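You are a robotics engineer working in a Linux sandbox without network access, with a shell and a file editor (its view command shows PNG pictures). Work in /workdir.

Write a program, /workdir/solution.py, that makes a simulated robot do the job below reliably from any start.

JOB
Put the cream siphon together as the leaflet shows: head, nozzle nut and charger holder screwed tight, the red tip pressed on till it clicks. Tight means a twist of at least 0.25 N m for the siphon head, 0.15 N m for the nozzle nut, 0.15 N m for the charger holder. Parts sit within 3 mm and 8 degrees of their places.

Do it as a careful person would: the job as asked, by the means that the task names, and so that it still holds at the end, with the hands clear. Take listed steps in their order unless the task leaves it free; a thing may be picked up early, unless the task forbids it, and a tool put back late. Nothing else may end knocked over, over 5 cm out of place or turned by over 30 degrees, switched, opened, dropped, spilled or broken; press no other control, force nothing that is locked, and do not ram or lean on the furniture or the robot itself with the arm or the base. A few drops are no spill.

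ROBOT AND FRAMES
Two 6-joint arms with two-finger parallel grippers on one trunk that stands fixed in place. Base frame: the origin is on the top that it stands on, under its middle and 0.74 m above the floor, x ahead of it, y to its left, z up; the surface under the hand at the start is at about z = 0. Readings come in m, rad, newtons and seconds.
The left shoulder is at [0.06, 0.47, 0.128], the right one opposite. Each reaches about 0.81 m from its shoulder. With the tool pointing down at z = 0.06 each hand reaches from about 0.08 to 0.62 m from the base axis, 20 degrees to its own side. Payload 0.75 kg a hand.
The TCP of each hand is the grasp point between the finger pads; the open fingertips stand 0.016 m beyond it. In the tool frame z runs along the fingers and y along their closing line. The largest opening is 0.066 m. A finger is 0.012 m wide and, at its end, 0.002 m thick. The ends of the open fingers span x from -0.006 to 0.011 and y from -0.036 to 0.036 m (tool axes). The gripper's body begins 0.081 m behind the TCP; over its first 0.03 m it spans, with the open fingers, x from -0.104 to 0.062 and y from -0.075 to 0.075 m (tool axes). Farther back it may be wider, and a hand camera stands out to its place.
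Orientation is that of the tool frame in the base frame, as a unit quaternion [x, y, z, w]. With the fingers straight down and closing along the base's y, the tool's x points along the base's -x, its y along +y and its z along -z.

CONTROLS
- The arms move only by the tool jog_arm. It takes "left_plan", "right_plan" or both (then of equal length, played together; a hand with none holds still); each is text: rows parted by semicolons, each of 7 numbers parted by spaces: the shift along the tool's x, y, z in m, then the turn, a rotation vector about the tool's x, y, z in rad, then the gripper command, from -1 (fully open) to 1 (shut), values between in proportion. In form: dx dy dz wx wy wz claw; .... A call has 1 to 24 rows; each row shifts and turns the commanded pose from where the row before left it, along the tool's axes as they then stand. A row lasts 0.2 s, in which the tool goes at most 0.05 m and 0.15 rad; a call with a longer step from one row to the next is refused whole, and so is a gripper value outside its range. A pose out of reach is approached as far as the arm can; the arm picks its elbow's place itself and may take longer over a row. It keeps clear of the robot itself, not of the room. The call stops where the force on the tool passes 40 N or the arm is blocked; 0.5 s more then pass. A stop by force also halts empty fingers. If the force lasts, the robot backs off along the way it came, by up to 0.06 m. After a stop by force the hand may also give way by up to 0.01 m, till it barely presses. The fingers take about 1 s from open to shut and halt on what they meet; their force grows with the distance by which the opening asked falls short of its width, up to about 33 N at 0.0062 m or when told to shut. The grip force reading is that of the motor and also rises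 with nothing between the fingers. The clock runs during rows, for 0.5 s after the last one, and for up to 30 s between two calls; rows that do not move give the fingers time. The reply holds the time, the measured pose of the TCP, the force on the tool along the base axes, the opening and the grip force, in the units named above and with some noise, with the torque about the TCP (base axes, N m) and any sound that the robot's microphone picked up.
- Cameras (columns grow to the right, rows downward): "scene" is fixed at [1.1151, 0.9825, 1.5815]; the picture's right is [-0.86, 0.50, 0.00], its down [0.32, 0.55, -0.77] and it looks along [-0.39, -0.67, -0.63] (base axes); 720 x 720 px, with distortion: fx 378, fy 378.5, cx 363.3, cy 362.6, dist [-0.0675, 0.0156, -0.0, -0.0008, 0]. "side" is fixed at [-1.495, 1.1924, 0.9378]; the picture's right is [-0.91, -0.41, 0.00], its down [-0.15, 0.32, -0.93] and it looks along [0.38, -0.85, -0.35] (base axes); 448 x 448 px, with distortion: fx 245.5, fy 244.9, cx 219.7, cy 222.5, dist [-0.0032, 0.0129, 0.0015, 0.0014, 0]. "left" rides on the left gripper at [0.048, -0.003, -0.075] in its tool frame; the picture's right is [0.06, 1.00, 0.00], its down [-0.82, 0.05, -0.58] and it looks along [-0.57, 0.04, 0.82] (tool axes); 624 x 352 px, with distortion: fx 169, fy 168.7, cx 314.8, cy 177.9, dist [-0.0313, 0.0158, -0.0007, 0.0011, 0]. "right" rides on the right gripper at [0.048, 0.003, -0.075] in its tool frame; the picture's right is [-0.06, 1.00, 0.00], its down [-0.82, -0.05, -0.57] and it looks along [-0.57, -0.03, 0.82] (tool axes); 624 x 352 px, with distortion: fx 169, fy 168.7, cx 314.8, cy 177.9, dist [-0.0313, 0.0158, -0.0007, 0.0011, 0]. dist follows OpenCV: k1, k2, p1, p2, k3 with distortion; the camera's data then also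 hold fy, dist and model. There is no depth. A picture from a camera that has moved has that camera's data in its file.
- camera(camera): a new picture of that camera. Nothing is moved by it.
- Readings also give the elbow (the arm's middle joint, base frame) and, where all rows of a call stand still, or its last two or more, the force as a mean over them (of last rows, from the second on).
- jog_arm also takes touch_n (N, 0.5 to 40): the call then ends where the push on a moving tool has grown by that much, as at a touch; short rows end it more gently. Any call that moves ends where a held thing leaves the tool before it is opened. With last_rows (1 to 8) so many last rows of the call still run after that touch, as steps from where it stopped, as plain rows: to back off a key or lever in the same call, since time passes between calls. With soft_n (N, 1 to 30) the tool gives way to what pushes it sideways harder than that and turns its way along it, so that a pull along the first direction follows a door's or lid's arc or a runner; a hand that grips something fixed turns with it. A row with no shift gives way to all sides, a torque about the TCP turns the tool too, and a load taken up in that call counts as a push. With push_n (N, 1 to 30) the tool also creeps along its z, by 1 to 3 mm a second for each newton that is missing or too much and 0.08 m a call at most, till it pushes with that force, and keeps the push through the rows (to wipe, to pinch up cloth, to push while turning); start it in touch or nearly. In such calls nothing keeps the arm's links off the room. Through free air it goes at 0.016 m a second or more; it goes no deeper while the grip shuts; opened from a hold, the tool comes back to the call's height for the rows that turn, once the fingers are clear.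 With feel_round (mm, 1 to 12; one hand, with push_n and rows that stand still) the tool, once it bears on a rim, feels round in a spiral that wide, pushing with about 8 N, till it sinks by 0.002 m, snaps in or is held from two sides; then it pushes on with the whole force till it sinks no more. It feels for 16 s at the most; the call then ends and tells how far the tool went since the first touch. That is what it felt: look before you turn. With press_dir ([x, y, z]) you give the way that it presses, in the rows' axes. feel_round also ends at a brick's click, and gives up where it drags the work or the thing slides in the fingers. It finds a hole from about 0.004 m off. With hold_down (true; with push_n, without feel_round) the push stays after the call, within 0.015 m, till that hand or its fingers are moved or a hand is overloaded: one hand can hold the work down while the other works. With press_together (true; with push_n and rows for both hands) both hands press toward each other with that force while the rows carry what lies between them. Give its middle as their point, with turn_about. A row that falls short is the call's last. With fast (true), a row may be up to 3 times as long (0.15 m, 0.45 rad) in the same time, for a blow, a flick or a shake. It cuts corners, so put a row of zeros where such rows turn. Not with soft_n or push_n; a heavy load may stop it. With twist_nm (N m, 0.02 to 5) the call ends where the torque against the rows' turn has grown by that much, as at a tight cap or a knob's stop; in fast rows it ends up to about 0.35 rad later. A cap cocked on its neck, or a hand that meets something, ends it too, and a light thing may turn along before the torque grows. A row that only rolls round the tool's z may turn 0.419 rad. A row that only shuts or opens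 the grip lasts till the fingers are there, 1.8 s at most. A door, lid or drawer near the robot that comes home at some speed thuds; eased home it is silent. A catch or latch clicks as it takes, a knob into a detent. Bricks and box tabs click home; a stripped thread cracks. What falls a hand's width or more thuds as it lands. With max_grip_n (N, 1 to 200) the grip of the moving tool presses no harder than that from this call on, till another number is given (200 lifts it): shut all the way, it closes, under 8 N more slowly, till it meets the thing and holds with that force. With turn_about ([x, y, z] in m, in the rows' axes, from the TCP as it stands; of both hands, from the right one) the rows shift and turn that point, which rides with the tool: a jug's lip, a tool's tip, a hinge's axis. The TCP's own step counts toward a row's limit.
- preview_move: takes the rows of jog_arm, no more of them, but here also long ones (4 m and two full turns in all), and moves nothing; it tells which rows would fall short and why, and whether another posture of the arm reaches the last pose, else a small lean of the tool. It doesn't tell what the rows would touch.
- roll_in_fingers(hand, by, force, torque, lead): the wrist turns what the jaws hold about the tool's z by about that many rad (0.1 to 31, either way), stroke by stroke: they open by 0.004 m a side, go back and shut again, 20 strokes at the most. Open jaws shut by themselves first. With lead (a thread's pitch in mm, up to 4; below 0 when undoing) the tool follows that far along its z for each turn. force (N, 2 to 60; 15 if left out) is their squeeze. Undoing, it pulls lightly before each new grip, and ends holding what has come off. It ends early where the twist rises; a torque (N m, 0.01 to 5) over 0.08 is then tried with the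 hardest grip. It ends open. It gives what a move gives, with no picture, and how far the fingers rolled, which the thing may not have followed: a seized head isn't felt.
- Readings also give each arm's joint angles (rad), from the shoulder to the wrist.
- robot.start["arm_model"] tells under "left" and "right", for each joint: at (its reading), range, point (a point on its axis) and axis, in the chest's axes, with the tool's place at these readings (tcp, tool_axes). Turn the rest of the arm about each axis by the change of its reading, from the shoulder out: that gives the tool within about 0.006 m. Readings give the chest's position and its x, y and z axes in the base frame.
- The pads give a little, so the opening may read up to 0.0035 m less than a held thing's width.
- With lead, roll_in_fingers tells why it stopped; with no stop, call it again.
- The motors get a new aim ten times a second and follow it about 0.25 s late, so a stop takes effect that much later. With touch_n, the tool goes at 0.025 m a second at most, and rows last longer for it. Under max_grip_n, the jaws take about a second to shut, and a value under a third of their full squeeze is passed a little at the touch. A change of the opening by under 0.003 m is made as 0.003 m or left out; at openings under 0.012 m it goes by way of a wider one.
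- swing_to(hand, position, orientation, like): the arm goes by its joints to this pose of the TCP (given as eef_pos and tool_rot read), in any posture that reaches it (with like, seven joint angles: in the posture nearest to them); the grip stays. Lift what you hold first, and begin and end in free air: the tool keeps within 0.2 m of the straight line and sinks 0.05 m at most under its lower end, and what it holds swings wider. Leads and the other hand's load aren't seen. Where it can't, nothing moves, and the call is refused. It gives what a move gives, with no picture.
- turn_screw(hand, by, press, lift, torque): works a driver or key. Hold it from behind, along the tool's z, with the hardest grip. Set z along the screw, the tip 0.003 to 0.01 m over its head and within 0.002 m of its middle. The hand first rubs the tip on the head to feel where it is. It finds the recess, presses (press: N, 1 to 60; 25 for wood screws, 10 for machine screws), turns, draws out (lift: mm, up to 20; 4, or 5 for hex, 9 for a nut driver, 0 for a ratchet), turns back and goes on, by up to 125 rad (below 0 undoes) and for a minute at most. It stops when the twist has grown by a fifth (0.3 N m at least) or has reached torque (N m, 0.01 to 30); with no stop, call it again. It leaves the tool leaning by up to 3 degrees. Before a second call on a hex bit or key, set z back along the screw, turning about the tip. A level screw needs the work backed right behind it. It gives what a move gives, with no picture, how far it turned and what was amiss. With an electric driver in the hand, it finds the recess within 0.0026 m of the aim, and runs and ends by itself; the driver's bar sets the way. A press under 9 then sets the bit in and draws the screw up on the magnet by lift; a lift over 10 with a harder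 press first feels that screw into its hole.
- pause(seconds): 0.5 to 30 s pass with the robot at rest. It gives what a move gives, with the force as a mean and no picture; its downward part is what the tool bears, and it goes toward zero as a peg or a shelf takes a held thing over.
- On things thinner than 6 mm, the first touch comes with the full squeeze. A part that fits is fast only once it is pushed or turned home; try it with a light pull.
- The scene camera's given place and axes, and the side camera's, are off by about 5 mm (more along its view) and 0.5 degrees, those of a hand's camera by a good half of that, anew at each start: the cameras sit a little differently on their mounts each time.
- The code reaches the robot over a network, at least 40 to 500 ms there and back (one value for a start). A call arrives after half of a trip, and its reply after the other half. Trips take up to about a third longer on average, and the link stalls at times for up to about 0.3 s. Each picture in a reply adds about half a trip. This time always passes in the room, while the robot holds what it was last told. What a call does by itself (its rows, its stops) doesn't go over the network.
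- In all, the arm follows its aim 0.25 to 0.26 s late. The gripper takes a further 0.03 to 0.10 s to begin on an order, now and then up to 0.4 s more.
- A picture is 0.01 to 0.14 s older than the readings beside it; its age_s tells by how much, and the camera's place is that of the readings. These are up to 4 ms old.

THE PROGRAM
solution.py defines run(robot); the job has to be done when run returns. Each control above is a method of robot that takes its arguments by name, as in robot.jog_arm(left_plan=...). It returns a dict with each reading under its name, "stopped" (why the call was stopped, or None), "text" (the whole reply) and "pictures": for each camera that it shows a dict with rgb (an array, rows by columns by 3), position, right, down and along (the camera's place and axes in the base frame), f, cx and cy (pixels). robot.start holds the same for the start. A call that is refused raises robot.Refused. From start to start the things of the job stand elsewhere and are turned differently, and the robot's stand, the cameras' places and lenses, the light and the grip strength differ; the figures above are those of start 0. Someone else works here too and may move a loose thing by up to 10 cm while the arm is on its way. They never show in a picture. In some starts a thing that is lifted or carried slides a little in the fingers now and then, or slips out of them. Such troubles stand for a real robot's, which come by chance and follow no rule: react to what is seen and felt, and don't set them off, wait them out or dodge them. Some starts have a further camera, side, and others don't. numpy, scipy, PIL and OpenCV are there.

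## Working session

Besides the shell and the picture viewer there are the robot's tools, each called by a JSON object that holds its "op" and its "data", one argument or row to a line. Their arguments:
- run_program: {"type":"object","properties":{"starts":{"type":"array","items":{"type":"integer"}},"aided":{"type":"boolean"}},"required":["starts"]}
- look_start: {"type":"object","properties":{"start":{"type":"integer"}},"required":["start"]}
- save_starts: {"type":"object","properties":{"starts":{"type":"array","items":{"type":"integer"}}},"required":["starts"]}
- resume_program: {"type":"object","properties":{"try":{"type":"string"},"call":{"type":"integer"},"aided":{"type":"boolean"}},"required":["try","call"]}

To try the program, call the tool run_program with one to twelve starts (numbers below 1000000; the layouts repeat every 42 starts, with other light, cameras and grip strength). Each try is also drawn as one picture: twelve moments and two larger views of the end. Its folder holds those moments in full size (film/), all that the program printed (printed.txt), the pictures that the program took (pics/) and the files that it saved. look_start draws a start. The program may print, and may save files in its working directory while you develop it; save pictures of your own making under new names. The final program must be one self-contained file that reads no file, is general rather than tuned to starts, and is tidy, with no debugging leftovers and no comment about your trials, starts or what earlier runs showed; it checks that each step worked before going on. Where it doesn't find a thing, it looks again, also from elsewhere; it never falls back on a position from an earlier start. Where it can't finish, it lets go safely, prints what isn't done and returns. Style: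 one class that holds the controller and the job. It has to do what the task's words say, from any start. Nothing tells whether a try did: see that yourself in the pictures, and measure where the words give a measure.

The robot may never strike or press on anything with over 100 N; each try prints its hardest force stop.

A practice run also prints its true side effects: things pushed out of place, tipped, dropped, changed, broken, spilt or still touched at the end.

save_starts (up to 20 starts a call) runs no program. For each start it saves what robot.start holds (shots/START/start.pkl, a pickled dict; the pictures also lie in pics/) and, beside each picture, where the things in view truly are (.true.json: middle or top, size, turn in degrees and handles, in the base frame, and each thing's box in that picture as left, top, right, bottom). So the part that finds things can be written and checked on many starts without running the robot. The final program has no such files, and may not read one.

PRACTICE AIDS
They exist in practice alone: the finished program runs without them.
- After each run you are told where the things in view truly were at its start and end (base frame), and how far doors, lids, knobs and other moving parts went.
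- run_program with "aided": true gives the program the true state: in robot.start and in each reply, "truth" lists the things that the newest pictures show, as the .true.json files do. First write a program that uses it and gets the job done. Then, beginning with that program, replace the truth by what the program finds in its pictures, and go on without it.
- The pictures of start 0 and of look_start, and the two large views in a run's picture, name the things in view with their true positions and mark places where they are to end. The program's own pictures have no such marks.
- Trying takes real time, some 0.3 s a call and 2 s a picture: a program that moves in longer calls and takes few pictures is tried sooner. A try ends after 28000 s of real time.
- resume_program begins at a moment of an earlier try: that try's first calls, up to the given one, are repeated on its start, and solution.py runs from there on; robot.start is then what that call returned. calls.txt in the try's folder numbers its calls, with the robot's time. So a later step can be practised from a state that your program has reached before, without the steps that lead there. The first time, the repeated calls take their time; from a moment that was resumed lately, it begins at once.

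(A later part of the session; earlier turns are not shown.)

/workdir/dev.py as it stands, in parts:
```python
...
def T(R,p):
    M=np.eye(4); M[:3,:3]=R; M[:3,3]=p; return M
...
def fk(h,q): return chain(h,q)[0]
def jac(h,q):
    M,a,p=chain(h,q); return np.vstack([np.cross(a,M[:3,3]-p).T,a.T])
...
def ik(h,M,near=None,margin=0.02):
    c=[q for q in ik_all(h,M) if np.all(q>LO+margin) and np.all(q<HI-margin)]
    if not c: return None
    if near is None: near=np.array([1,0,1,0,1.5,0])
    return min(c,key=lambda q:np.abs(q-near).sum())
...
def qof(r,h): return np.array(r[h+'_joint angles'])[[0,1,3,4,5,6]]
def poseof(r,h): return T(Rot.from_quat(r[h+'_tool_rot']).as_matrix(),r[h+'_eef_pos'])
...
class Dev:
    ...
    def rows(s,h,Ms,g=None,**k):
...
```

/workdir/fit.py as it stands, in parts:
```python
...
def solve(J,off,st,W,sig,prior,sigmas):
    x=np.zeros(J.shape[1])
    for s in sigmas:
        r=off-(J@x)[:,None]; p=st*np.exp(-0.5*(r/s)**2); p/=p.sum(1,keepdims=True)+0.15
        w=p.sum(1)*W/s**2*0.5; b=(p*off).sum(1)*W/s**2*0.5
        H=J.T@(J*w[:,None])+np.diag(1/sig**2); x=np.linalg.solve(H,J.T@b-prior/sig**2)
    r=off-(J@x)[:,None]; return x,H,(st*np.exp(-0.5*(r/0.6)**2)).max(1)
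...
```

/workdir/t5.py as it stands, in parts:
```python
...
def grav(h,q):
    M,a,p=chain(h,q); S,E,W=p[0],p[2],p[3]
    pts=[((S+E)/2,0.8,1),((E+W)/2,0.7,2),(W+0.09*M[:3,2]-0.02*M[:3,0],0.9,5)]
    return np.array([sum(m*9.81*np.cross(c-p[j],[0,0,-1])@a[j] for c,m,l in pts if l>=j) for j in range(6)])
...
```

```bash
cd /workdir; ls -la --time-style=full-iso runs/00[67]*/log.pkl runs/00[67]*/solution.py; cat > t6.py <<'EOF'
from dev import *
import sys
np.set_printoptions(precision=1,suppress=True,linewidth=170)
log=pickle.load(open(sys.argv[1]+'/log.pkl','rb')); h='right'; k=0
for i,(n,a,r,cmd) in enumerate(log):
    if n=='mark': k+=1; print('---'); j=0; continue
    if k==0: continue
    if k<3:
        q=ik(h,poseof(r,h),qof(r,h)); qc=ik(h,cmd[h],q)
        if j==0: q0=qc
        j+=1; f=np.array(r.get('right_mean force',r['right_ft_force'])); tau=jac(h,q).T@np.r_[f,r['right_moment']]
        if len(sys.argv)>2 or j%3==1: print('%4.0f'%((qc-q0)[0]*1000),(qc-q)*1000,'tau',tau*10,f)
    elif len(sys.argv)>2: print(n,{x:y for x,y in a.items() if 'plan' not in x},r['time'],r['stopped'],r['right_eef_pos'],r['right_ft_force'],r['right_joint angles'][-1],r['right_grip_width'],{x:y for x,y in r.items() if x not in log[0][2] and 'left' not in x and 'allow' not in x})
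EOF
python3 t6.py runs/006_start0 1; python3 t6.py runs/007_start1
```

```text
-rw-r--r-- 1 agent agent 3695811 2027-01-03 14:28:35.221909633 +0000 runs/006_start0/log.pkl
-rw-r--r-- 1 agent agent    1444 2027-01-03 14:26:50.730385101 +0000 runs/006_start0/solution.py
-rw-r--r-- 1 agent agent 3691278 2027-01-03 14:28:12.764769668 +0000 runs/006_start1/log.pkl
-rw-r--r-- 1 agent agent    1444 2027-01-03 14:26:50.621588006 +0000 runs/006_start1/solution.py
---
   0 [ 194.6   56.6  -46.8   39.5  -11.4 -328.1] tau [ -0.7  -8.1 -27.4  -0.9 -19.   -0.1] [3.4 8.9 4.1]
  10 [ 195.    45.6  -35.1   41.   -22.1 -326.2] tau [-2.6  6.  -5.5 -1.4 -7.2 -0.3] [2.  3.9 0. ]
  20 [ 198.6   35.2  -24.1   48.3  -26.6 -336.2] tau [-11.4   7.4  -3.   -2.8  -5.4   2.3] [ 3.1  2.9 -0.3]
  30 [ 202.2   26.2  -17.8   57.4  -26.5 -353.1] tau [-16.6  -0.8 -10.5  -1.4 -10.3   4.3] [3.8 2.9 0.6]
  40 [ 187.6   23.9   -8.9   57.1  -19.8 -337.5] tau [  0.9   8.2  -7.1   0.3 -10.3   0.3] [ 1.3  5.4 -0.3]
  44 [ 187.2   19.3   -0.4   58.5  -22.  -332.9] tau [ -6.9   1.8 -11.9  -3.5 -10.1  -0.2] [3.1 5.2 1.4]
  48 [ 185.5   16.5    3.4   63.   -23.9 -337.1] tau [-3.   2.2 -9.1 -1.6 -8.7 -0.1] [1.9 4.3 0.8]
  44 [ 183.    23.2   -2.4   57.7  -16.5 -339.8] tau [  0.5  -4.1 -24.4   0.2 -18.1   0.2] [2.4 9.2 3.5]
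  40 [ 182.6   26.1   -4.9   54.6  -17.4 -337.5] tau [  5.2   3.1  -9.8   1.  -12.1  -0.2] [ 0.2  4.9 -0.1]
  36 [ 180.9   30.    -8.6   53.1  -16.7 -334.5] tau [  1.1   3.4 -10.    0.2 -11.8  -0.3] [1.2 4.9 0.1]
  32 [ 179.4   35.2  -15.4   50.3  -10.  -327.7] tau [  5.9  -8.8 -25.2   1.1 -18.9  -0.5] [1.  7.9 3.2]
  28 [ 184.4   38.6  -19.4   51.5  -16.9 -333. ] tau [ 2.1  4.2 -3.9  1.2 -6.8 -0.3] [ 0.4  2.7 -0.6]
  24 [ 182.3   41.8  -21.6   47.3  -14.1 -330.7] tau [11.5  0.6 -7.7  3.5 -8.7 -1.1] [-1.3  3.7  0.1]
  20 [ 183.6   47.5  -28.9   45.9  -11.5 -327.2] tau [  8.7   0.2 -14.2   2.7 -13.7  -0.9] [0.1 6.2 1. ]
  16 [ 189.2   49.7  -33.2   40.1   -9.8 -326.3] tau [  6.2 -11.2 -25.3   2.1 -16.5  -0.7] [1.1 7.5 4. ]
  12 [ 187.9   55.   -39.4   38.9   -7.8 -327.3] tau [  7.8  -5.6 -16.2   3.1 -12.3  -0.9] [0.1 5.3 2. ]
   8 [ 188.5   59.8  -44.9   36.1   -4.7 -320.4] tau [  6.2 -12.3 -19.7   1.6 -12.9  -1.2] [0.3 4.5 2.9]
   4 [ 194.9   63.3  -51.9   37.7   -5.8 -322.2] tau [ 1.6  3.4 -2.2  1.1 -4.7  0.2] [ 0.2  1.8 -0.6]
   0 [ 194.5   67.7  -56.5   35.2  -11.6 -326.1] tau [ 2.5  7.4  9.1  1.4  2.5 -0. ] [-1.2 -1.7 -2.5]
  -4 [ 194.9   69.9  -58.1   32.6   -9.6 -325.5] tau [ 0.4  0.4 -8.7  0.5 -7.   0.2] [1.2 3.8 1.1]
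  -8 [ 196.    74.   -61.8   30.1  -10.2 -324.3] tau [-0.5  1.8  2.8  0.   0.8  0.1] [-0.2 -0.8 -0.8]
  -4 [ 200.    69.9  -57.4   34.1  -14.6 -320.3] tau [ 3.   4.1  6.5  1.8  2.2 -0.3] [-1.2 -1.5 -1.7]
   0 [ 199.8   66.6  -54.7   38.1  -17.9 -320.5] tau [-1.5  3.8  3.2 -1.   0.9  0.2] [ 0.2 -0.3 -0.8]
   4 [ 196.    62.3  -50.    42.1  -16.5 -324.3] tau [-2.1  4.7 -5.6 -0.8 -6.6  0.2] [1.7 3.6 0.2]
   8 [ 193.9   59.1  -47.3   44.7  -15.8 -324.7] tau [-3.6  5.1 -1.6 -1.6 -3.2  0.1] [ 1.5  2.  -0.2]
  12 [ 194.6   54.   -40.7   43.   -18.4 -322.9] tau [ 0.7  9.1  8.  -0.4  1.7 -0. ] [-0.4 -0.7 -2.2]
  16 [ 192.9   51.1  -38.    47.1  -19.2 -326.4] tau [ 2.6 17.4 19.9  0.4  6.5 -0. ] [-1.7 -3.3 -5. ]
  20 [ 191.3   46.   -29.3   49.8  -25.2 -325.5] tau [-1.  15.6 20.1 -0.3  8.7 -0.2] [-1.  -4.  -4.4]
  24 [ 193.    42.2  -25.4   49.6  -27.9 -324.3] tau [ 1.4  8.9 15.6  0.1  9.2  0. ] [-1.5 -3.7 -2.7]
  28 [ 194.    38.8  -21.3   49.6  -19.7 -323.6] tau [-2.3  2.1 -8.1 -1.2 -7.  -0.1] [1.8 4.  1. ]
  32 [ 191.    34.3  -16.8   53.9  -23.4 -326.6] tau [-3.  12.2 15.2 -1.9  5.5  0.1] [-0.3 -3.2 -3.7]
  36 [ 189.8   31.2  -14.3   55.5  -15.4 -327.9] tau [ -2.6  -5.3 -26.4  -0.9 -19.5  -0.1] [3.4 9.3 3.7]
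  40 [ 188.7   25.3   -6.8   58.3  -22.3 -327.4] tau [ -0.8   6.3  -8.5  -0.9 -11.1  -0. ] [ 1.7  5.2 -0.1]
  44 [ 189.9   22.4   -5.2   56.7  -24.6 -325.9] tau [ -1.    3.4 -10.5  -0.7 -10.4  -0.2] [1.8 5.3 0.8]
  44 [ 189.9   22.4   -5.2   56.7  -24.6 -325.9] tau [-1.1  4.7 -6.7 -0.7 -7.6  0. ] [1.4 4.2 0.3]
 -17 [ -48.7    7.1   47.2   52.4  -44.3 -569.9] tau [  0.1  -1.9 -18.8   0.   -9.6  -0.4] [0.7 5.2 3.5]
 -17 [ -21.    80.4    0.6   59.8  -47.8 -577.4] tau [-0.  -6.6 -9.1  0.5 -0.6  0.2] [0.1 0.8 2.8]
---
   0 [ -21.    80.4    0.6   59.8  -47.8 -577.4] tau [ -0.8  -7.7 -10.5  -0.4  -0.7  -0. ] [0.5 0.9 3.2]
  10 [ -21.3   69.6   11.2   67.4  -49.8 -583.5] tau [-2.  -7.  -7.  -1.8  1.3 -0.2] [ 0.8 -0.1  3.2]
  20 [ -22.6   60.4   20.9   74.5  -55.4 -589.6] tau [ -2.1  -8.4 -10.9  -2.1  -0.6  -0.4] [1.  0.7 3.5]
  30 [ -33.2   50.    28.9   84.3  -52.4 -609. ] tau [-4.1 -4.1 -7.9 -2.3 -1.3  0.1] [1.6 1.1 1.8]
  40 [ -36.1   38.5   36.3   93.9  -47.7 -619.9] tau [ -0.5  -4.8 -14.9   0.2  -5.4   0.2] [0.4 3.3 1.7]
  44 [ -38.6   34.4   38.6   98.2  -45.4 -620.8] tau [ -2.2  -4.8 -16.9  -1.2  -6.7   0.1] [1.1 3.9 1.6]
  48 [ -44.4   31.3   41.2  102.1  -47.2 -628.3] tau [ -3.   -4.5 -15.4  -1.2  -6.1   0.4] [1.2 3.5 1.5]
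  44 [ -49.3   35.2   36.9  101.5  -43.6 -635.1] tau [  1.   -6.8 -20.5   1.   -7.7   0.2] [-0.1  4.5  2.3]
  40 [ -48.9   40.3   30.7   97.1  -38.4 -634.4] tau [ 0.7  0.2 -2.5  1.2 -3.   0.3] [-0.3  0.9 -0.7]
  36 [ -44.7   43.9   27.1   93.4  -40.6 -624.1] tau [ 0.8  0.6 -1.1  1.3 -2.3  0.7] [-0.5  0.6 -0.8]
  32 [ -41.8   47.4   23.6   88.7  -36.6 -620.8] tau [ 3.4 -1.8 -8.8  2.3 -5.8  0.2] [-1.1  2.4 -0.2]
  28 [ -41.8   52.3   18.9   86.2  -43.4 -621.6] tau [ 2.2  3.8 10.1  0.9  3.3 -0.3] [-0.9 -2.  -1.4]
  24 [ -39.6   55.4   15.3   83.   -45.1 -613.6] tau [1.4 0.9 8.8 1.  3.8 0.3] [-0.9 -2.5 -0.4]
  20 [ -40.1   58.7   11.8   79.1  -45.3 -614.1] tau [-0.4  4.7 15.7  0.2  6.   0.1] [-0.3 -3.6 -1.6]
  16 [ -36.8   63.5    7.2   74.9  -45.9 -603.5] tau [-0.2  3.8 10.3 -0.   3.1  0.3] [-0.3 -2.1 -1.5]
  12 [ -31.    67.4    3.1   70.8  -46.1 -600.3] tau [ 0.4  4.  14.3  0.8  5.3  0.3] [-0.7 -3.3 -1.5]
   8 [ -29.4   70.9   -0.3   66.8  -46.6 -592.4] tau [ 1.5  4.2 18.6  1.5  8.   0.3] [-1.3 -4.6 -1.3]
   4 [ -26.    73.1   -1.4   61.6  -53.6 -588.3] tau [-0.   4.3 21.2 -0.3  9.6 -0.2] [-0.7 -5.5 -1.2]
   0 [ -25.8   75.    -4.1   58.7  -50.6 -588.7] tau [ 1.8  7.  21.1  1.2  9.1  0.1] [-1.4 -4.5 -1.9]
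  -4 [ -25.3   79.9   -8.8   55.   -51.  -581.2] tau [-0.2  4.1 17.4  0.7  7.1  0.3] [-0.7 -4.3 -1.4]
  -8 [ -22.7   82.   -13.2   52.2  -46.4 -581.9] tau [ 1.7  4.2 21.   2.   9.6  0.5] [-1.7 -5.3 -1.1]
  -4 [ -20.2   77.1   -7.8   58.8  -54.2 -580.8] tau [-1.5  7.1 23.2 -0.3  9.6  0.1] [-0.3 -5.3 -2.1]
   0 [ -19.1   73.5   -3.6   60.3  -55.6 -576.6] tau [-0.8  6.1 18.9 -0.8 10.1 -0.1] [-0.3 -4.2 -0.9]
   4 [ -24.1   69.2    1.2   64.5  -60.1 -581.7] tau [ 0.1  5.  22.3 -0.4 12.3 -0.4] [-0.7 -5.6 -0.5]
   8 [ -25.8   65.6    4.4   67.2  -50.5 -589. ] tau [-0.7  4.   5.9 -1.5  2.6 -0.6] [ 0.4 -0.7 -0.9]
  12 [ -26.2   60.8    9.3   71.4  -54.5 -589.5] tau [-1.3  1.3  7.6 -1.   5.2 -0.3] [ 0.3 -2.1  0.3]
  16 [ -25.9   56.3   13.8   73.5  -59.6 -588.2] tau [-3.6  0.9  8.6 -3.   6.  -0.5] [ 1.2 -2.7  0.5]
  20 [ -29.7   53.7   17.1   80.1  -51.7 -604.2] tau [-0.2 -1.4 -4.6 -0.9 -0.7 -0.5] [0.4 1.  0.9]
  24 [ -33.3   50.6   20.5   84.5  -56.2 -606.2] tau [-0.2  2.9  5.9 -1.3  3.3 -0.6] [ 0.2 -1.  -0.4]
  28 [ -30.4   45.4   25.5   82.4  -51.2 -599.2] tau [  0.1   0.9 -13.4  -1.2  -7.8  -0.6] [ 0.7  4.6 -0.6]
  32 [ -34.3   42.2   29.    87.3  -55.7 -612.5] tau [-2.1  1.7 -5.7 -1.2 -4.  -0.2] [ 1.1  2.3 -0.8]
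  36 [ -38.    37.3   33.4   95.5  -48.2 -618.5] tau [  1.1  -2.  -13.5   0.6  -5.9  -0.1] [0.  3.8 0.7]
  40 [ -38.1   33.5   35.7   99.8  -50.7 -618.9] tau [ -3.8  -2.1 -13.   -2.6  -6.7  -0. ] [1.7 3.4 0.3]
  44 [ -37.9   29.1   37.8   99.7  -45.4 -622.6] tau [  0.8  -1.8 -19.8   0.1 -10.7  -0.2] [0.3 5.9 0. ]
  44 [ -41.6   29.5   37.7   99.9  -45.9 -624.7] tau [ -1.2  -1.  -15.1  -0.6 -10.3   0.1] [ 0.8  4.6 -0.9]
   0 [ -17.8   88.8   -3.3   65.6  -54.6 -587.4] tau [ 0.9 -7.5 -9.4  1.2 -0.7  0.3] [-0.3  0.9  3. ]
---
jog_arm {'touch_n': 3} 108.3 stopped in row 15 (right hand): the force on the tool changed by as much as was asked; the commanded pose now lies on the row's line, as far along as the tool got [0.1032, -0.2014, 0.0286] [-0.5, -0.9, 2.7] 0.555 0.0 {'stops so far': 1, 'stopped in row 15 (right hand)': "the force on the tool changed by as much as was asked; the commanded pose now lies on the row's line, as far along as the tool got"}
jog_arm {} 109.5 None [0.1032, -0.2014, 0.0286] [-1.0, -0.4, 3.3] 0.553 0.0 {'right_mean force': [-0.43, -0.91, 3.09], 'stops so far': 1}
jog_arm {'push_n': 15} 111.1 stopped in row 4 (right hand): the force on the tool passed its limit at 48 N (the readings are from after the stop); the commanded pose is now the measured one [0.1027, -0.201, 0.0286] [-0.7, -2.3, -0.5] 0.546 0.0 {'right_mean force': [-1.84, -7.48, 15.9], 'stops so far': '2, the hardest at 48 N', 'stopped in row 4 (right hand)': 'the force on the tool passed its limit at 48 N (the readings are from after the stop); the commanded pose is now the measured one'}
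jog_arm {} 112.4 None [0.1027, -0.2012, 0.0286] [-2.0, -1.6, -0.7] 0.546 0.0 {'right_mean force': [-0.42, -1.98, -0.65], 'stops so far': '2, the hardest at 48 N'}
jog_arm {} 113.7 None [0.1026, -0.2068, 0.041] [0.5, -1.1, -5.5] 0.548 0.0 {'stops so far': '2, the hardest at 48 N'}
jog_arm {} 115.3 None [0.1034, -0.2079, 0.0721] [-0.3, 0.3, -4.2] 0.55 0.0329 {'stops so far': '2, the hardest at 48 N'}
roll_in_fingers {'hand': 'right', 'by': 3.0, 'lead': 2.0, 'torque': 0.2} 119.2 the jaws are shut, and hold nothing [0.1035, -0.2077, 0.073] [0.3, 0.4, -3.1] 0.548 0.0 {'right_mean force': [0.34, -0.64, -3.27], 'stops so far': '2, the hardest at 48 N', 'fingers rolled': 0.0, 'strokes': 0}
jog_arm {} 120.9 None [0.1032, -0.2073, 0.073] [0.3, 1.0, -2.7] 0.548 0.0329 {'right_mean force': [-0.11, 0.18, -2.52], 'stops so far': '2, the hardest at 48 N'}
jog_arm {} 122.4 None [0.1035, -0.2073, 0.0731] [0.9, 2.3, -2.6] 0.552 0.0661 {'right_mean force': [0.68, 1.33, -2.9], 'stops so far': '2, the hardest at 48 N'}
jog_arm {} 123.9 None [0.1035, -0.207, 0.0735] [-1.0, 1.4, -2.2] 0.55 0.05 {'right_mean force': [0.25, 2.13, -2.53], 'stops so far': '2, the hardest at 48 N'}
jog_arm {} 125.2 None [0.1034, -0.2075, 0.0736] [-0.1, -1.1, -4.4] 0.55 0.0329 {'right_mean force': [-0.08, -0.52, -3.52], 'stops so far': '2, the hardest at 48 N'}
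jog_arm {} 126.5 None [0.1037, -0.2075, 0.0737] [0.6, 1.7, -2.9] 0.553 0.0171 {'right_mean force': [0.55, 0.75, -3.06], 'stops so far': '2, the hardest at 48 N'}
jog_arm {} 127.8 None [0.1034, -0.2075, 0.0736] [0.0, -0.3, -4.4] 0.546 0.0101 {'right_mean force': [-0.54, 0.45, -3.52], 'stops so far': '2, the hardest at 48 N'}
jog_arm {} 129.1 None [0.1037, -0.2075, 0.0737] [0.5, 1.2, -3.1] 0.55 0.0038 {'right_mean force': [0.27, 0.86, -2.95], 'stops so far': '2, the hardest at 48 N'}Traceback (most recent call last):
  File "/workdir/t6.py", line 4, in <module>
    log=pickle.load(open(sys.argv[1]+'/log.pkl','rb')); h='right'; k=0
                    ~~~~^^^^^^^^^^^^^^^^^^^^^^^^^^^^^
FileNotFoundError: [Errno 2] No such file or directory: 'runs/007_start1/log.pkl'
```

```bash
cd /workdir; python3 t6.py runs/006_start1 1 | cut -c1-250 | sed 's/stopped in row.*commanded pose/.../' | awk 'NR<=37 || (NR>38 && NR<76 && NR%2==0) || NR>=76' | cut -c1-200
```

```text
---
   0 [ -2.  -25.4  10.2   9.1  -6.5  -2.6] tau [ -2.3  -2.7 -20.8   0.1 -16.2   0.2] [1.6 8.7 2.5]
  10 [  2.2 -25.4  10.9   7.1  -9.2  -0.9] tau [ -7.3  -5.9 -28.6  -3.1 -20.9   0.1] [ 2.9 11.1  3.8]
  20 [  0.3 -21.    2.   11.9   1.2  -1.3] tau [ -4.2  -8.7 -29.7  -1.3 -19.9  -0.2] [ 2.1 10.8  4.4]
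  30 [  0.2 -24.6   9.2  10.4  -6.7  -2.5] tau [ -1.1  -1.7 -20.9  -0.3 -16.   -0.1] [1.1 9.  2.6]
  40 [ -1.1 -26.4  10.7  11.9  -7.4  -4.3] tau [  0.1 -10.1 -30.1   0.8 -19.5   0. ] [ 0.8 10.6  4.7]
  44 [ -0.3 -28.2  13.3  10.2  -9.2  -3.9] tau [ -3.8  -7.4 -28.5  -1.2 -19.7  -0.1] [ 1.6 10.5  4.1]
  48 [ -1.4 -28.   11.5  10.  -10.1  -1.1] tau [ -0.4  -6.8 -29.    0.7 -20.3   0.5] [ 0.7 11.   4.1]
  44 [ -4.8 -24.1   7.3   5.9  -5.9  -4.4] tau [ -1.   -6.9 -25.3   1.4 -16.9   0.2] [0.8 9.3 3.8]
  40 [ -6.1 -19.2   2.4   3.3  -0.7  -4.1] tau [  1.8   1.5 -16.9   2.  -14.4  -0. ] [0.2 8.1 1.7]
  36 [ -6.  -15.7  -1.2   3.4   1.8  -3.7] tau [ 0.5 11.7  7.9  0.3 -0.6 -0.2] [-0.1 -0.3 -2.9]
  32 [ -9.1 -12.1  -3.6   7.9   4.7  -6.1] tau [ 1.7  8.  10.2  0.6  3.4  0.2] [-0.6 -2.3 -2.5]
  28 [-5.7 -6.4 -8.5  2.3  6.  -3. ] tau [ 0.9 13.8 18.5  0.2  7.4  0.1] [-0.6 -4.3 -4.2]
  24 [-9.6 -3.2 -4.1  9.6  2.8 -6.4] tau [-0.1 10.4 22.5 -0.2 12.7  0.3] [-0.7 -7.1 -4.1]
  20 [-8.8 -0.2 -6.8  5.5  6.2 -4.1] tau [-0.6  2.1  6.2  0.   3.4  0.4] [-0.2 -2.3 -1.2]
  16 [ -8.1   4.6 -12.3   4.2  10.7  -3.1] tau [ 0.4 10.9 19.4  0.5  9.7  0.2] [-0.7 -5.6 -3.9]
  12 [-8.7  7.5 -7.6  5.8  4.4 -3.7] tau [ 2.1 13.6 29.2  0.4 16.8  0.3] [-1.5 -9.1 -5.3]
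   8 [-7.6 10.5 -8.5  4.7  3.6 -6.7] tau [ 1.1 12.  29.1 -0.  17.5 -0.1] [-1.3 -9.6 -5.1]
   4 [-5.8  7.2 -2.9  1.  -0.7 -5.2] tau [ 4.7  9.9 26.5  1.5 16.5 -0. ] [-2.1 -9.  -4.5]
   0 [-6.9 11.4 -5.7  3.9  3.6 -5.6] tau [ 1.9 11.9 28.4  0.5 16.8 -0. ] [-1.6 -9.4 -5.1]
  -4 [-6.2 12.5 -7.8  1.5  4.3 -4.7] tau [ 3.9 10.1 27.5  1.5 17.6  0.1] [-2.1 -9.3 -4.5]
  -8 [-5.6  8.7 -0.2  2.5 -5.3 -2.3] tau [ 3.6 13.6 29.5  1.4 17.4  0.1] [-2.1 -9.3 -5.3]
  -4 [ -1.4   4.5   4.8   6.5 -10.1   1.9] tau [-1.7  7.9 23.  -1.6 16.  -0.1] [-0.7 -8.  -3.4]
   0 [ 1.3 -2.1 12.4  7.2 -9.6  2.7] tau [-1.4 -6.7 -8.5 -0.8 -2.5 -0. ] [0.6 2.1 2.3]
   4 [  0.4  -5.1  15.2  11.3 -13.2   1.8] tau [-2.7 -3.9 -3.9 -1.6 -0.9 -0.2] [0.7 0.6 1.1]
   8 [  1.6 -10.2  17.2   9.5 -11.6   1.1] tau [  3.7  -7.3 -15.2   1.4  -7.9  -0.2] [-0.1  5.1  3.1]
  12 [ -0.1 -13.2  12.4  10.9 -10.4  -0.5] tau [ -2.7  -9.5 -17.3  -1.5  -9.1  -0. ] [1.2 5.1 3.4]
  16 [ -1.5 -17.1   5.3  12.2  -3.3  -1.6] tau [ -2.7  -7.6 -25.4  -0.5 -17.1  -0. ] [1.6 9.2 3.8]
  20 [ -3.6 -20.4   8.6  16.3  -6.9  -5.2] tau [ -4.9  -9.  -26.6  -1.9 -17.8   0. ] [2.  9.2 4. ]
  24 [ -3.6 -23.6   4.3  13.1   0.6  -5.4] tau [ -3.7  -3.4 -26.5  -1.4 -20.   -0.2] [ 1.9 10.9  3.3]
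  28 [ -0.9 -27.4   8.8  11.4  -4.1  -6. ] tau [ -3.9  -5.  -22.4  -1.2 -15.9   0.3] [1.6 8.6 3.1]
  32 [ -0.5 -32.2  15.1   9.8  -9.8  -0.7] tau [  0.1  -3.  -21.5   0.4 -16.5  -0.2] [0.8 8.8 2.6]
  36 [  0.5 -30.7  17.2   7.9 -11.9   2.5] tau [ -1.6  -4.9 -28.6  -0.1 -21.3  -0.1] [ 1.3 11.4  3.7]
  40 [ -1.9 -26.1  10.6  13.2  -6.2  -2.1] tau [ -6.6  -7.3 -27.7  -1.7 -19.   -0.5] [ 2.3 10.1  4. ]
  44 [  0.5 -25.6   8.3  11.5  -5.6   0.1] tau [ -5.7  -5.7 -26.6  -2.1 -18.7  -0.2] [ 2.  10.1  3.7]
  44 [  0.5 -25.6   8.3  11.5  -5.6   0.1] tau [ -3.5  -7.4 -29.5  -1.2 -20.6   0.1] [ 1.5 10.9  4.2]
 -17 [-14.6  -5.8   2.8   4.9   0.6 -11.5] tau [  1.2  -0.9 -17.5   2.2  -8.1  -0.2] [0.3 5.2 3.3]
   0 [ -1.1  18.6  12.1   8.3 -11.3  -5.8] tau [ -0.4  -8.  -10.6   0.2  -0.8   0.3] [0.2 1.1 3.2]
  20 [ 1.2 -1.4 10.7  9.1 -9.  -1.6] tau [ -2.5  -4.5 -19.8  -1.6  -8.5  -0.3] [1.6 4.9 1.1]
  40 [  1.8 -14.2  12.   13.  -10.1  -5. ] tau [ -1.7  -3.6 -24.1  -1.1 -12.1  -0.8] [1.5 6.6 0.2]
  48 [  1.5 -11.8   9.4  10.8   0.6  -0.1] tau [ -1.6  -0.4 -16.2  -0.7 -11.1  -0.5] [ 1.1  5.  -1.5]
  40 [-5.8 -2.9  0.9  5.2  1.1 -6.1] tau [-1.8  3.8  5.5 -0.1 -0.3  0.5] [ 0.4 -0.7 -1.9]
  32 [-5.5  5.7 -7.7  7.5  6.1 -6.4] tau [ 1.2  5.1 10.3  0.9  2.1  0.5] [-0.8 -1.7 -2.1]
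  24 [-2.9 13.5 -9.2  1.5  3.  -5.5] tau [ 2.2  3.2 13.9  1.4  5.4  0.3] [-1.3 -3.4 -1. ]
  16 [ -7.4  16.6 -13.7   9.6   9.  -15.1] tau [ 0.5  8.1 24.4 -0.2  9.2  0. ] [-0.8 -5.4 -2.4]
   8 [ -6.7  19.1 -12.2   7.3   5.8 -10.9] tau [ 3.7  4.5 20.4  2.7  8.5  0.7] [-2.3 -5.  -1.2]
   0 [ -9.2  19.3 -12.3   8.5   7.  -13.2] tau [-0.5  3.4 22.2  0.4 11.2  0.7] [-0.9 -6.1 -0.2]
  -8 [ -6.7  21.7 -16.8   6.3  10.2 -15.6] tau [ 2.6  5.  21.1  1.6  9.5  0.2] [-1.8 -5.1 -1. ]
   0 [-2.8 14.  -6.5  7.2  2.  -9. ] tau [ 0.3  2.4 14.3 -0.2  8.4  0.2] [-0.7 -3.8  0.3]
   8 [-1.   4.2  2.2 12.2 -7.9 -2.6] tau [ 1.7  0.9 -1.1  0.   0.8 -0.8] [-0.2  0.7  0.3]
  16 [-1.3 -2.3  5.8 12.4 -4.6 -5.3] tau [ -3.6  -3.4 -17.5  -2.4  -7.6  -0.6] [2.1 4.4 0.8]
  24 [-2.  -7.4  6.2  9.5 -2.2 -9.3] tau [ -1.2  -1.8 -20.1   0.2  -9.8   0.2] [1.  5.9 0. ]
  32 [-1.1 -9.6  7.1 12.  -4.8 -4.9] tau [ -1.8  -2.1 -21.    0.2 -10.6   0.2] [ 1.2  6.1 -0.1]
  40 [ -0.  -12.5   8.5  14.5  -3.5 -14.7] tau [ -0.5  -2.1 -18.4   0.   -8.7  -0.1] [0.7 5.3 0.2]
  44 [ -1.8  -9.7   5.   14.2   4.5 -11.9] tau [ -2.1  -2.2 -20.9  -1.4 -10.4  -0.4] [ 1.4  6.  -0. ]
---
jog_arm {'touch_n': 3} 86.6 ... now lies on the row's line, as far along as the tool got [0.1002, -0.1942, 0.0143] [-1.2, 0.6, 4.8] -0.03 0.0 {'stop
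jog_arm {} 87.6 None [0.1002, -0.1942, 0.0143] [-0.9, -0.3, 6.0] -0.03 0.0 {'right_mean force': [-0.04, 0.04, 5.51]}
jog_arm {'push_n': 15} 89.0 None [0.1004, -0.1942, 0.0143] [-1.4, -11.8, 26.4] -0.028 0.0 {'right_mean force': [-1.19, -8.37, 19.06]}
jog_arm {} 90.0 None [0.1004, -0.1942, 0.0143] [-1.5, -11.5, 26.0] -0.028 0.0 {'right_mean force': [-1.52, -11.6, 25.63]}
jog_arm {} 91.0 None [0.0994, -0.1988, 0.0208] [-0.5, -1.0, -4.5] -0.026 0.0 {}
jog_arm {} 92.4 None [0.1014, -0.199, 0.0519] [-0.7, -0.9, -4.4] -0.03 0.033 {}
roll_in_fingers {'hand': 'right', 'by': 3.0, 'lead': 2.0, 'torque': 0.2} 96.0 the jaws are shut, and hold nothing [0.1019, -0.1987, 0.0528] [-0.2, -1.3, -3.9] -0.03 0.0 {'right_mean force': [-0.77, -1
jog_arm {} 97.8 None [0.1022, -0.1988, 0.0528] [-0.1, -0.6, -0.5] -0.024 0.033 {'right_mean force': [0.84, -0.18, -0.81]}
jog_arm {} 99.0 None [0.1023, -0.1988, 0.0528] [0.3, 0.1, -1.0] -0.023 0.066 {'right_mean force': [0.69, -0.32, -0.68]}
jog_arm {} 100.0 None [0.1024, -0.1988, 0.0528] [0.0, -0.2, -1.4] -0.021 0.0501 {'right_mean force': [0.7, -0.35, -0.93]}
jog_arm {} 101.1 None [0.1022, -0.1988, 0.0528] [0.0, 0.5, 0.8] -0.03 0.033 {'right_mean force': [0.6, 0.68, 0.14]}
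jog_arm {} 102.0 None [0.1024, -0.1988, 0.0528] [1.0, 0.2, -0.9] -0.026 0.0171 {'right_mean force': [0.57, 0.13, -0.31]}
jog_arm {} 103.0 None [0.102, -0.1988, 0.0528] [1.0, -2.3, -0.7] -0.023 0.0099 {'right_mean force': [0.44, -1.19, -0.68]}
jog_arm {} 104.4 None [0.1018, -0.1987, 0.0528] [0.3, 3.1, 0.8] -0.024 0.0039 {'right_mean force': [0.18, 1.97, 0.52]}
```

```bash
cd /workdir; cat >> dev.py <<'EOF'
def qfine(r,h):
    q=qof(r,h); J=jac(h,q)[:3]; e=np.array(r[h+'_eef_pos'])-fk(h,q)[:3,3]
    return q+np.linalg.solve(J.T@J/1.2e-4**2+np.eye(6)/7e-4**2,J.T@e/1.2e-4**2)
EOF
python3 - <<'EOF'
from dev import *
np.set_printoptions(precision=1,suppress=True,linewidth=170)
log=pickle.load(open('runs/006_start1/log.pkl','rb')); h='right'; k=0; rows={1:[],2:[]}
for i,(n,a,r,cmd) in enumerate(log):
    if n=='mark': k+=1; continue
    if k in rows: rows[k].append(np.r_[ik(h,cmd[h],qof(r,h)),qfine(r,h)])
for k in rows:
    A=np.array(rows[k][:35]); print('cmd',np.round((A[:,0]-A[0,0])*1000).astype(int))
    for j in range(6): print('q%d '%j,np.round((A[:,6+j]-A[0,j])*1000*[1,-1,1,1,-1,1][j]).astype(int))
# lag against gravity torque and last direction, all long moves
from t5 import grav
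D=[]
for run in ['004_start0','005_start0']:
    log=pickle.load(open(f'runs/{run}/log.pkl','rb')); prev=None
    for n,a,r,cmd in log:
        if n=='jog_arm' and 'right_plan' in a:
            q=qfine(r,h); qc=ik(h,cmd[h],q,-0.1)
            if prev is not None and a['right_plan'].split(';')[-1].strip().startswith(('0.000000','-0.000000')): D.append(np.r_[qc-q,qc-prev,grav(h,q),q])
            prev=qc
D=np.array(D)
for j in range(6):
    for s in (1,-1):
        m=D[:,6+j]*s>0.08; A=np.c_[np.ones(m.sum()),D[m,12+j]]; c=np.linalg.lstsq(A,D[m,j]*1000,rcond=None)[0]
        print(j,s,m.sum(),'mean %.1f sd %.1f'%(D[m,j].mean()*1000,D[m,j].std()*1000),'fit',c,'res %.1f'%(D[m,j]*1000-A@c).std())
m=D[:,7]<-0.08; print(np.c_[D[m,19:21]*10,D[m,13],D[m,1:3]*1000,D[m,7:9]*10][np.argsort(D[m,13])][::2])
EOF
```

```text
cmd [ 0 10 20 30 40 44 48 44 40 36 32 28 24 20 16 12  8  4  0 -4 -8 -4  0  4  8 12 16 20 24 28 32 36 40 44 44]
q0  [ 2  8 20 30 41 44 49 49 45 43 41 34 34 29 24 21 16 10  7  3 -2 -2 -2  3  7 12 18 24 28 29 33 36 42 43 43]
q1  [-27 -16  -1   4  13  16  19  20  20  20  20  20  20  20  20  20  17  12  11   8   0  -1  -1  -1  -1  -1  -1  -1   0   0   0   6  14  19  19]
q2  [-12  -2  18  19  29  31  35  36  37  36  36  34  27  27  27  20  14   8   4   3  -9 -11 -11 -11  -8   0  11  11  18  18  18  20  30  36  36]
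q3  [ -9   3   8  19  28  35  40  38  38  31  25  26  15  15  12   5   3   3  -4  -6 -11 -11  -7  -7  -2   1   3   3  10  17  22  28  28  33  33]
q4  [ -9   0  21  21  32  35  37  37  38  37  37  31  25  26  25  17   9   4   2  -1 -15 -16  -8  -8  -2   2  13  12  23  23  23  25  35  39  39]
q5  [ 2  9 21 31 44 47 49 47 44 40 37 31 30 24 19 16 14  9  5  0 -7 -7 -3  2  5 12 17 24 30 33 33 35 40 44 44]
cmd [ 0 10 20 30 40 44 48 44 40 36 32 28 24 20 16 12  8  4  0 -4 -8 -4  0  4  8 12 16 20 24 28 32 36 40 44 44]
q0  [ 1  9 20 30 38 43 47 47 45 38 38 32 27 25 23 20 15  8  8  4 -1  1  2  6 10 12 17 22 26 32 32 39 39 45 45]
q1  [18 18 18 18 26 35 36 36 36 36 37 37 37 37 32 31 26 25 19 14 13 13 14 13 13 13 13 13 17 16 23 27 27 35 35]
q2  [-13   1   8  19  28  39  38  38  38  39  38  36  33  32  28  26  19  19  12   8   8   7   6   6   7   7   9  13  18  19  25  30  31  40  40]
q3  [ -9   0  10  15  28  35  36  36  35  35  24  22  22  14   7   7   0   0  -7 -14 -14 -14  -6  -6  -6   3   3  10  15  15  21  21  28  31  31]
q4  [-12   3  10  21  30  47  47  47  39  40  36  28  26  26  22  20  12  12   6   2   1   2   2   2   2   9   9  16  22  24  28  34  35  50  50]
q5  [ 7 15 22 36 43 47 48 47 45 41 38 33 29 27 31 29 19 12 12 12  7 12  7 10 10 15 22 24 29 36 34 52 52 52 52]
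0 1 13 mean 0.1 sd 3.1 fit [0.1201 0.    ] res 3.1
0 -1 15 mean -2.9 sd 2.2 fit [-2.8726  0.    ] res 2.2
1 1 27 mean -5.2 sd 29.1 fit [ 3.0083 -1.2365] res 29.1
1 -1 20 mean -24.5 sd 16.5 fit [-14.7211  -1.4898] res 16.4
2 1 36 mean 29.3 sd 55.3 fit [39.3628 -2.8393] res 55.3
2 -1 19 mean -1.8 sd 14.5 fit [ 80.6841 -22.3583] res 13.8
3 1 15 mean 5.9 sd 7.1 fit [ 5.8717 -1.1975] res 7.1
3 -1 17 mean 8.5 sd 30.3 fit [ 8.7696 -0.7579] res 30.3
4 1 20 mean -0.2 sd 6.0 fit [  1.1927 -20.3826] res 5.6
4 -1 39 mean -0.9 sd 45.9 fit [-1.4286 10.1759] res 45.8
5 1 29 mean 20.0 sd 106.1 fit [  23.8449 -575.1023] res 104.2
5 -1 25 mean -6.8 sd 5.9 fit [ -6.7114 -49.5473] res 5.6
[[  -1.3731   15.749     4.0545  -20.9453   14.5336   -3.2057    3.383 ]
 [   0.4694   14.2262    5.1812  -20.1096   10.5037   -2.5513    2.1638]
 [   1.8519   14.5422    5.9165  -14.9221   -3.4258   -0.871     2.3197]
 [   2.365    16.2802    6.0599  -24.0007  -17.0644   -0.957    -1.451 ]
 [   2.6712   15.744     6.2686  -26.06    -14.6123   -0.904    -1.4853]
 [   1.8171   12.5042    6.3615  -19.4038    0.7096   -2.5795    1.3611]
 [   3.0877   12.4806    6.7733  -26.1003    6.4718   -1.1633    4.6705]
 [   4.5908    8.8821    7.3309  -28.3717    2.7631   -2.4581    4.2668]
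 [   6.3963   11.4482    7.9335  -28.2656    0.494    -1.0146    7.0818]
 [   6.8717   11.0586    8.3449   36.0154 -149.8408   -1.0394    5.8154]]
```

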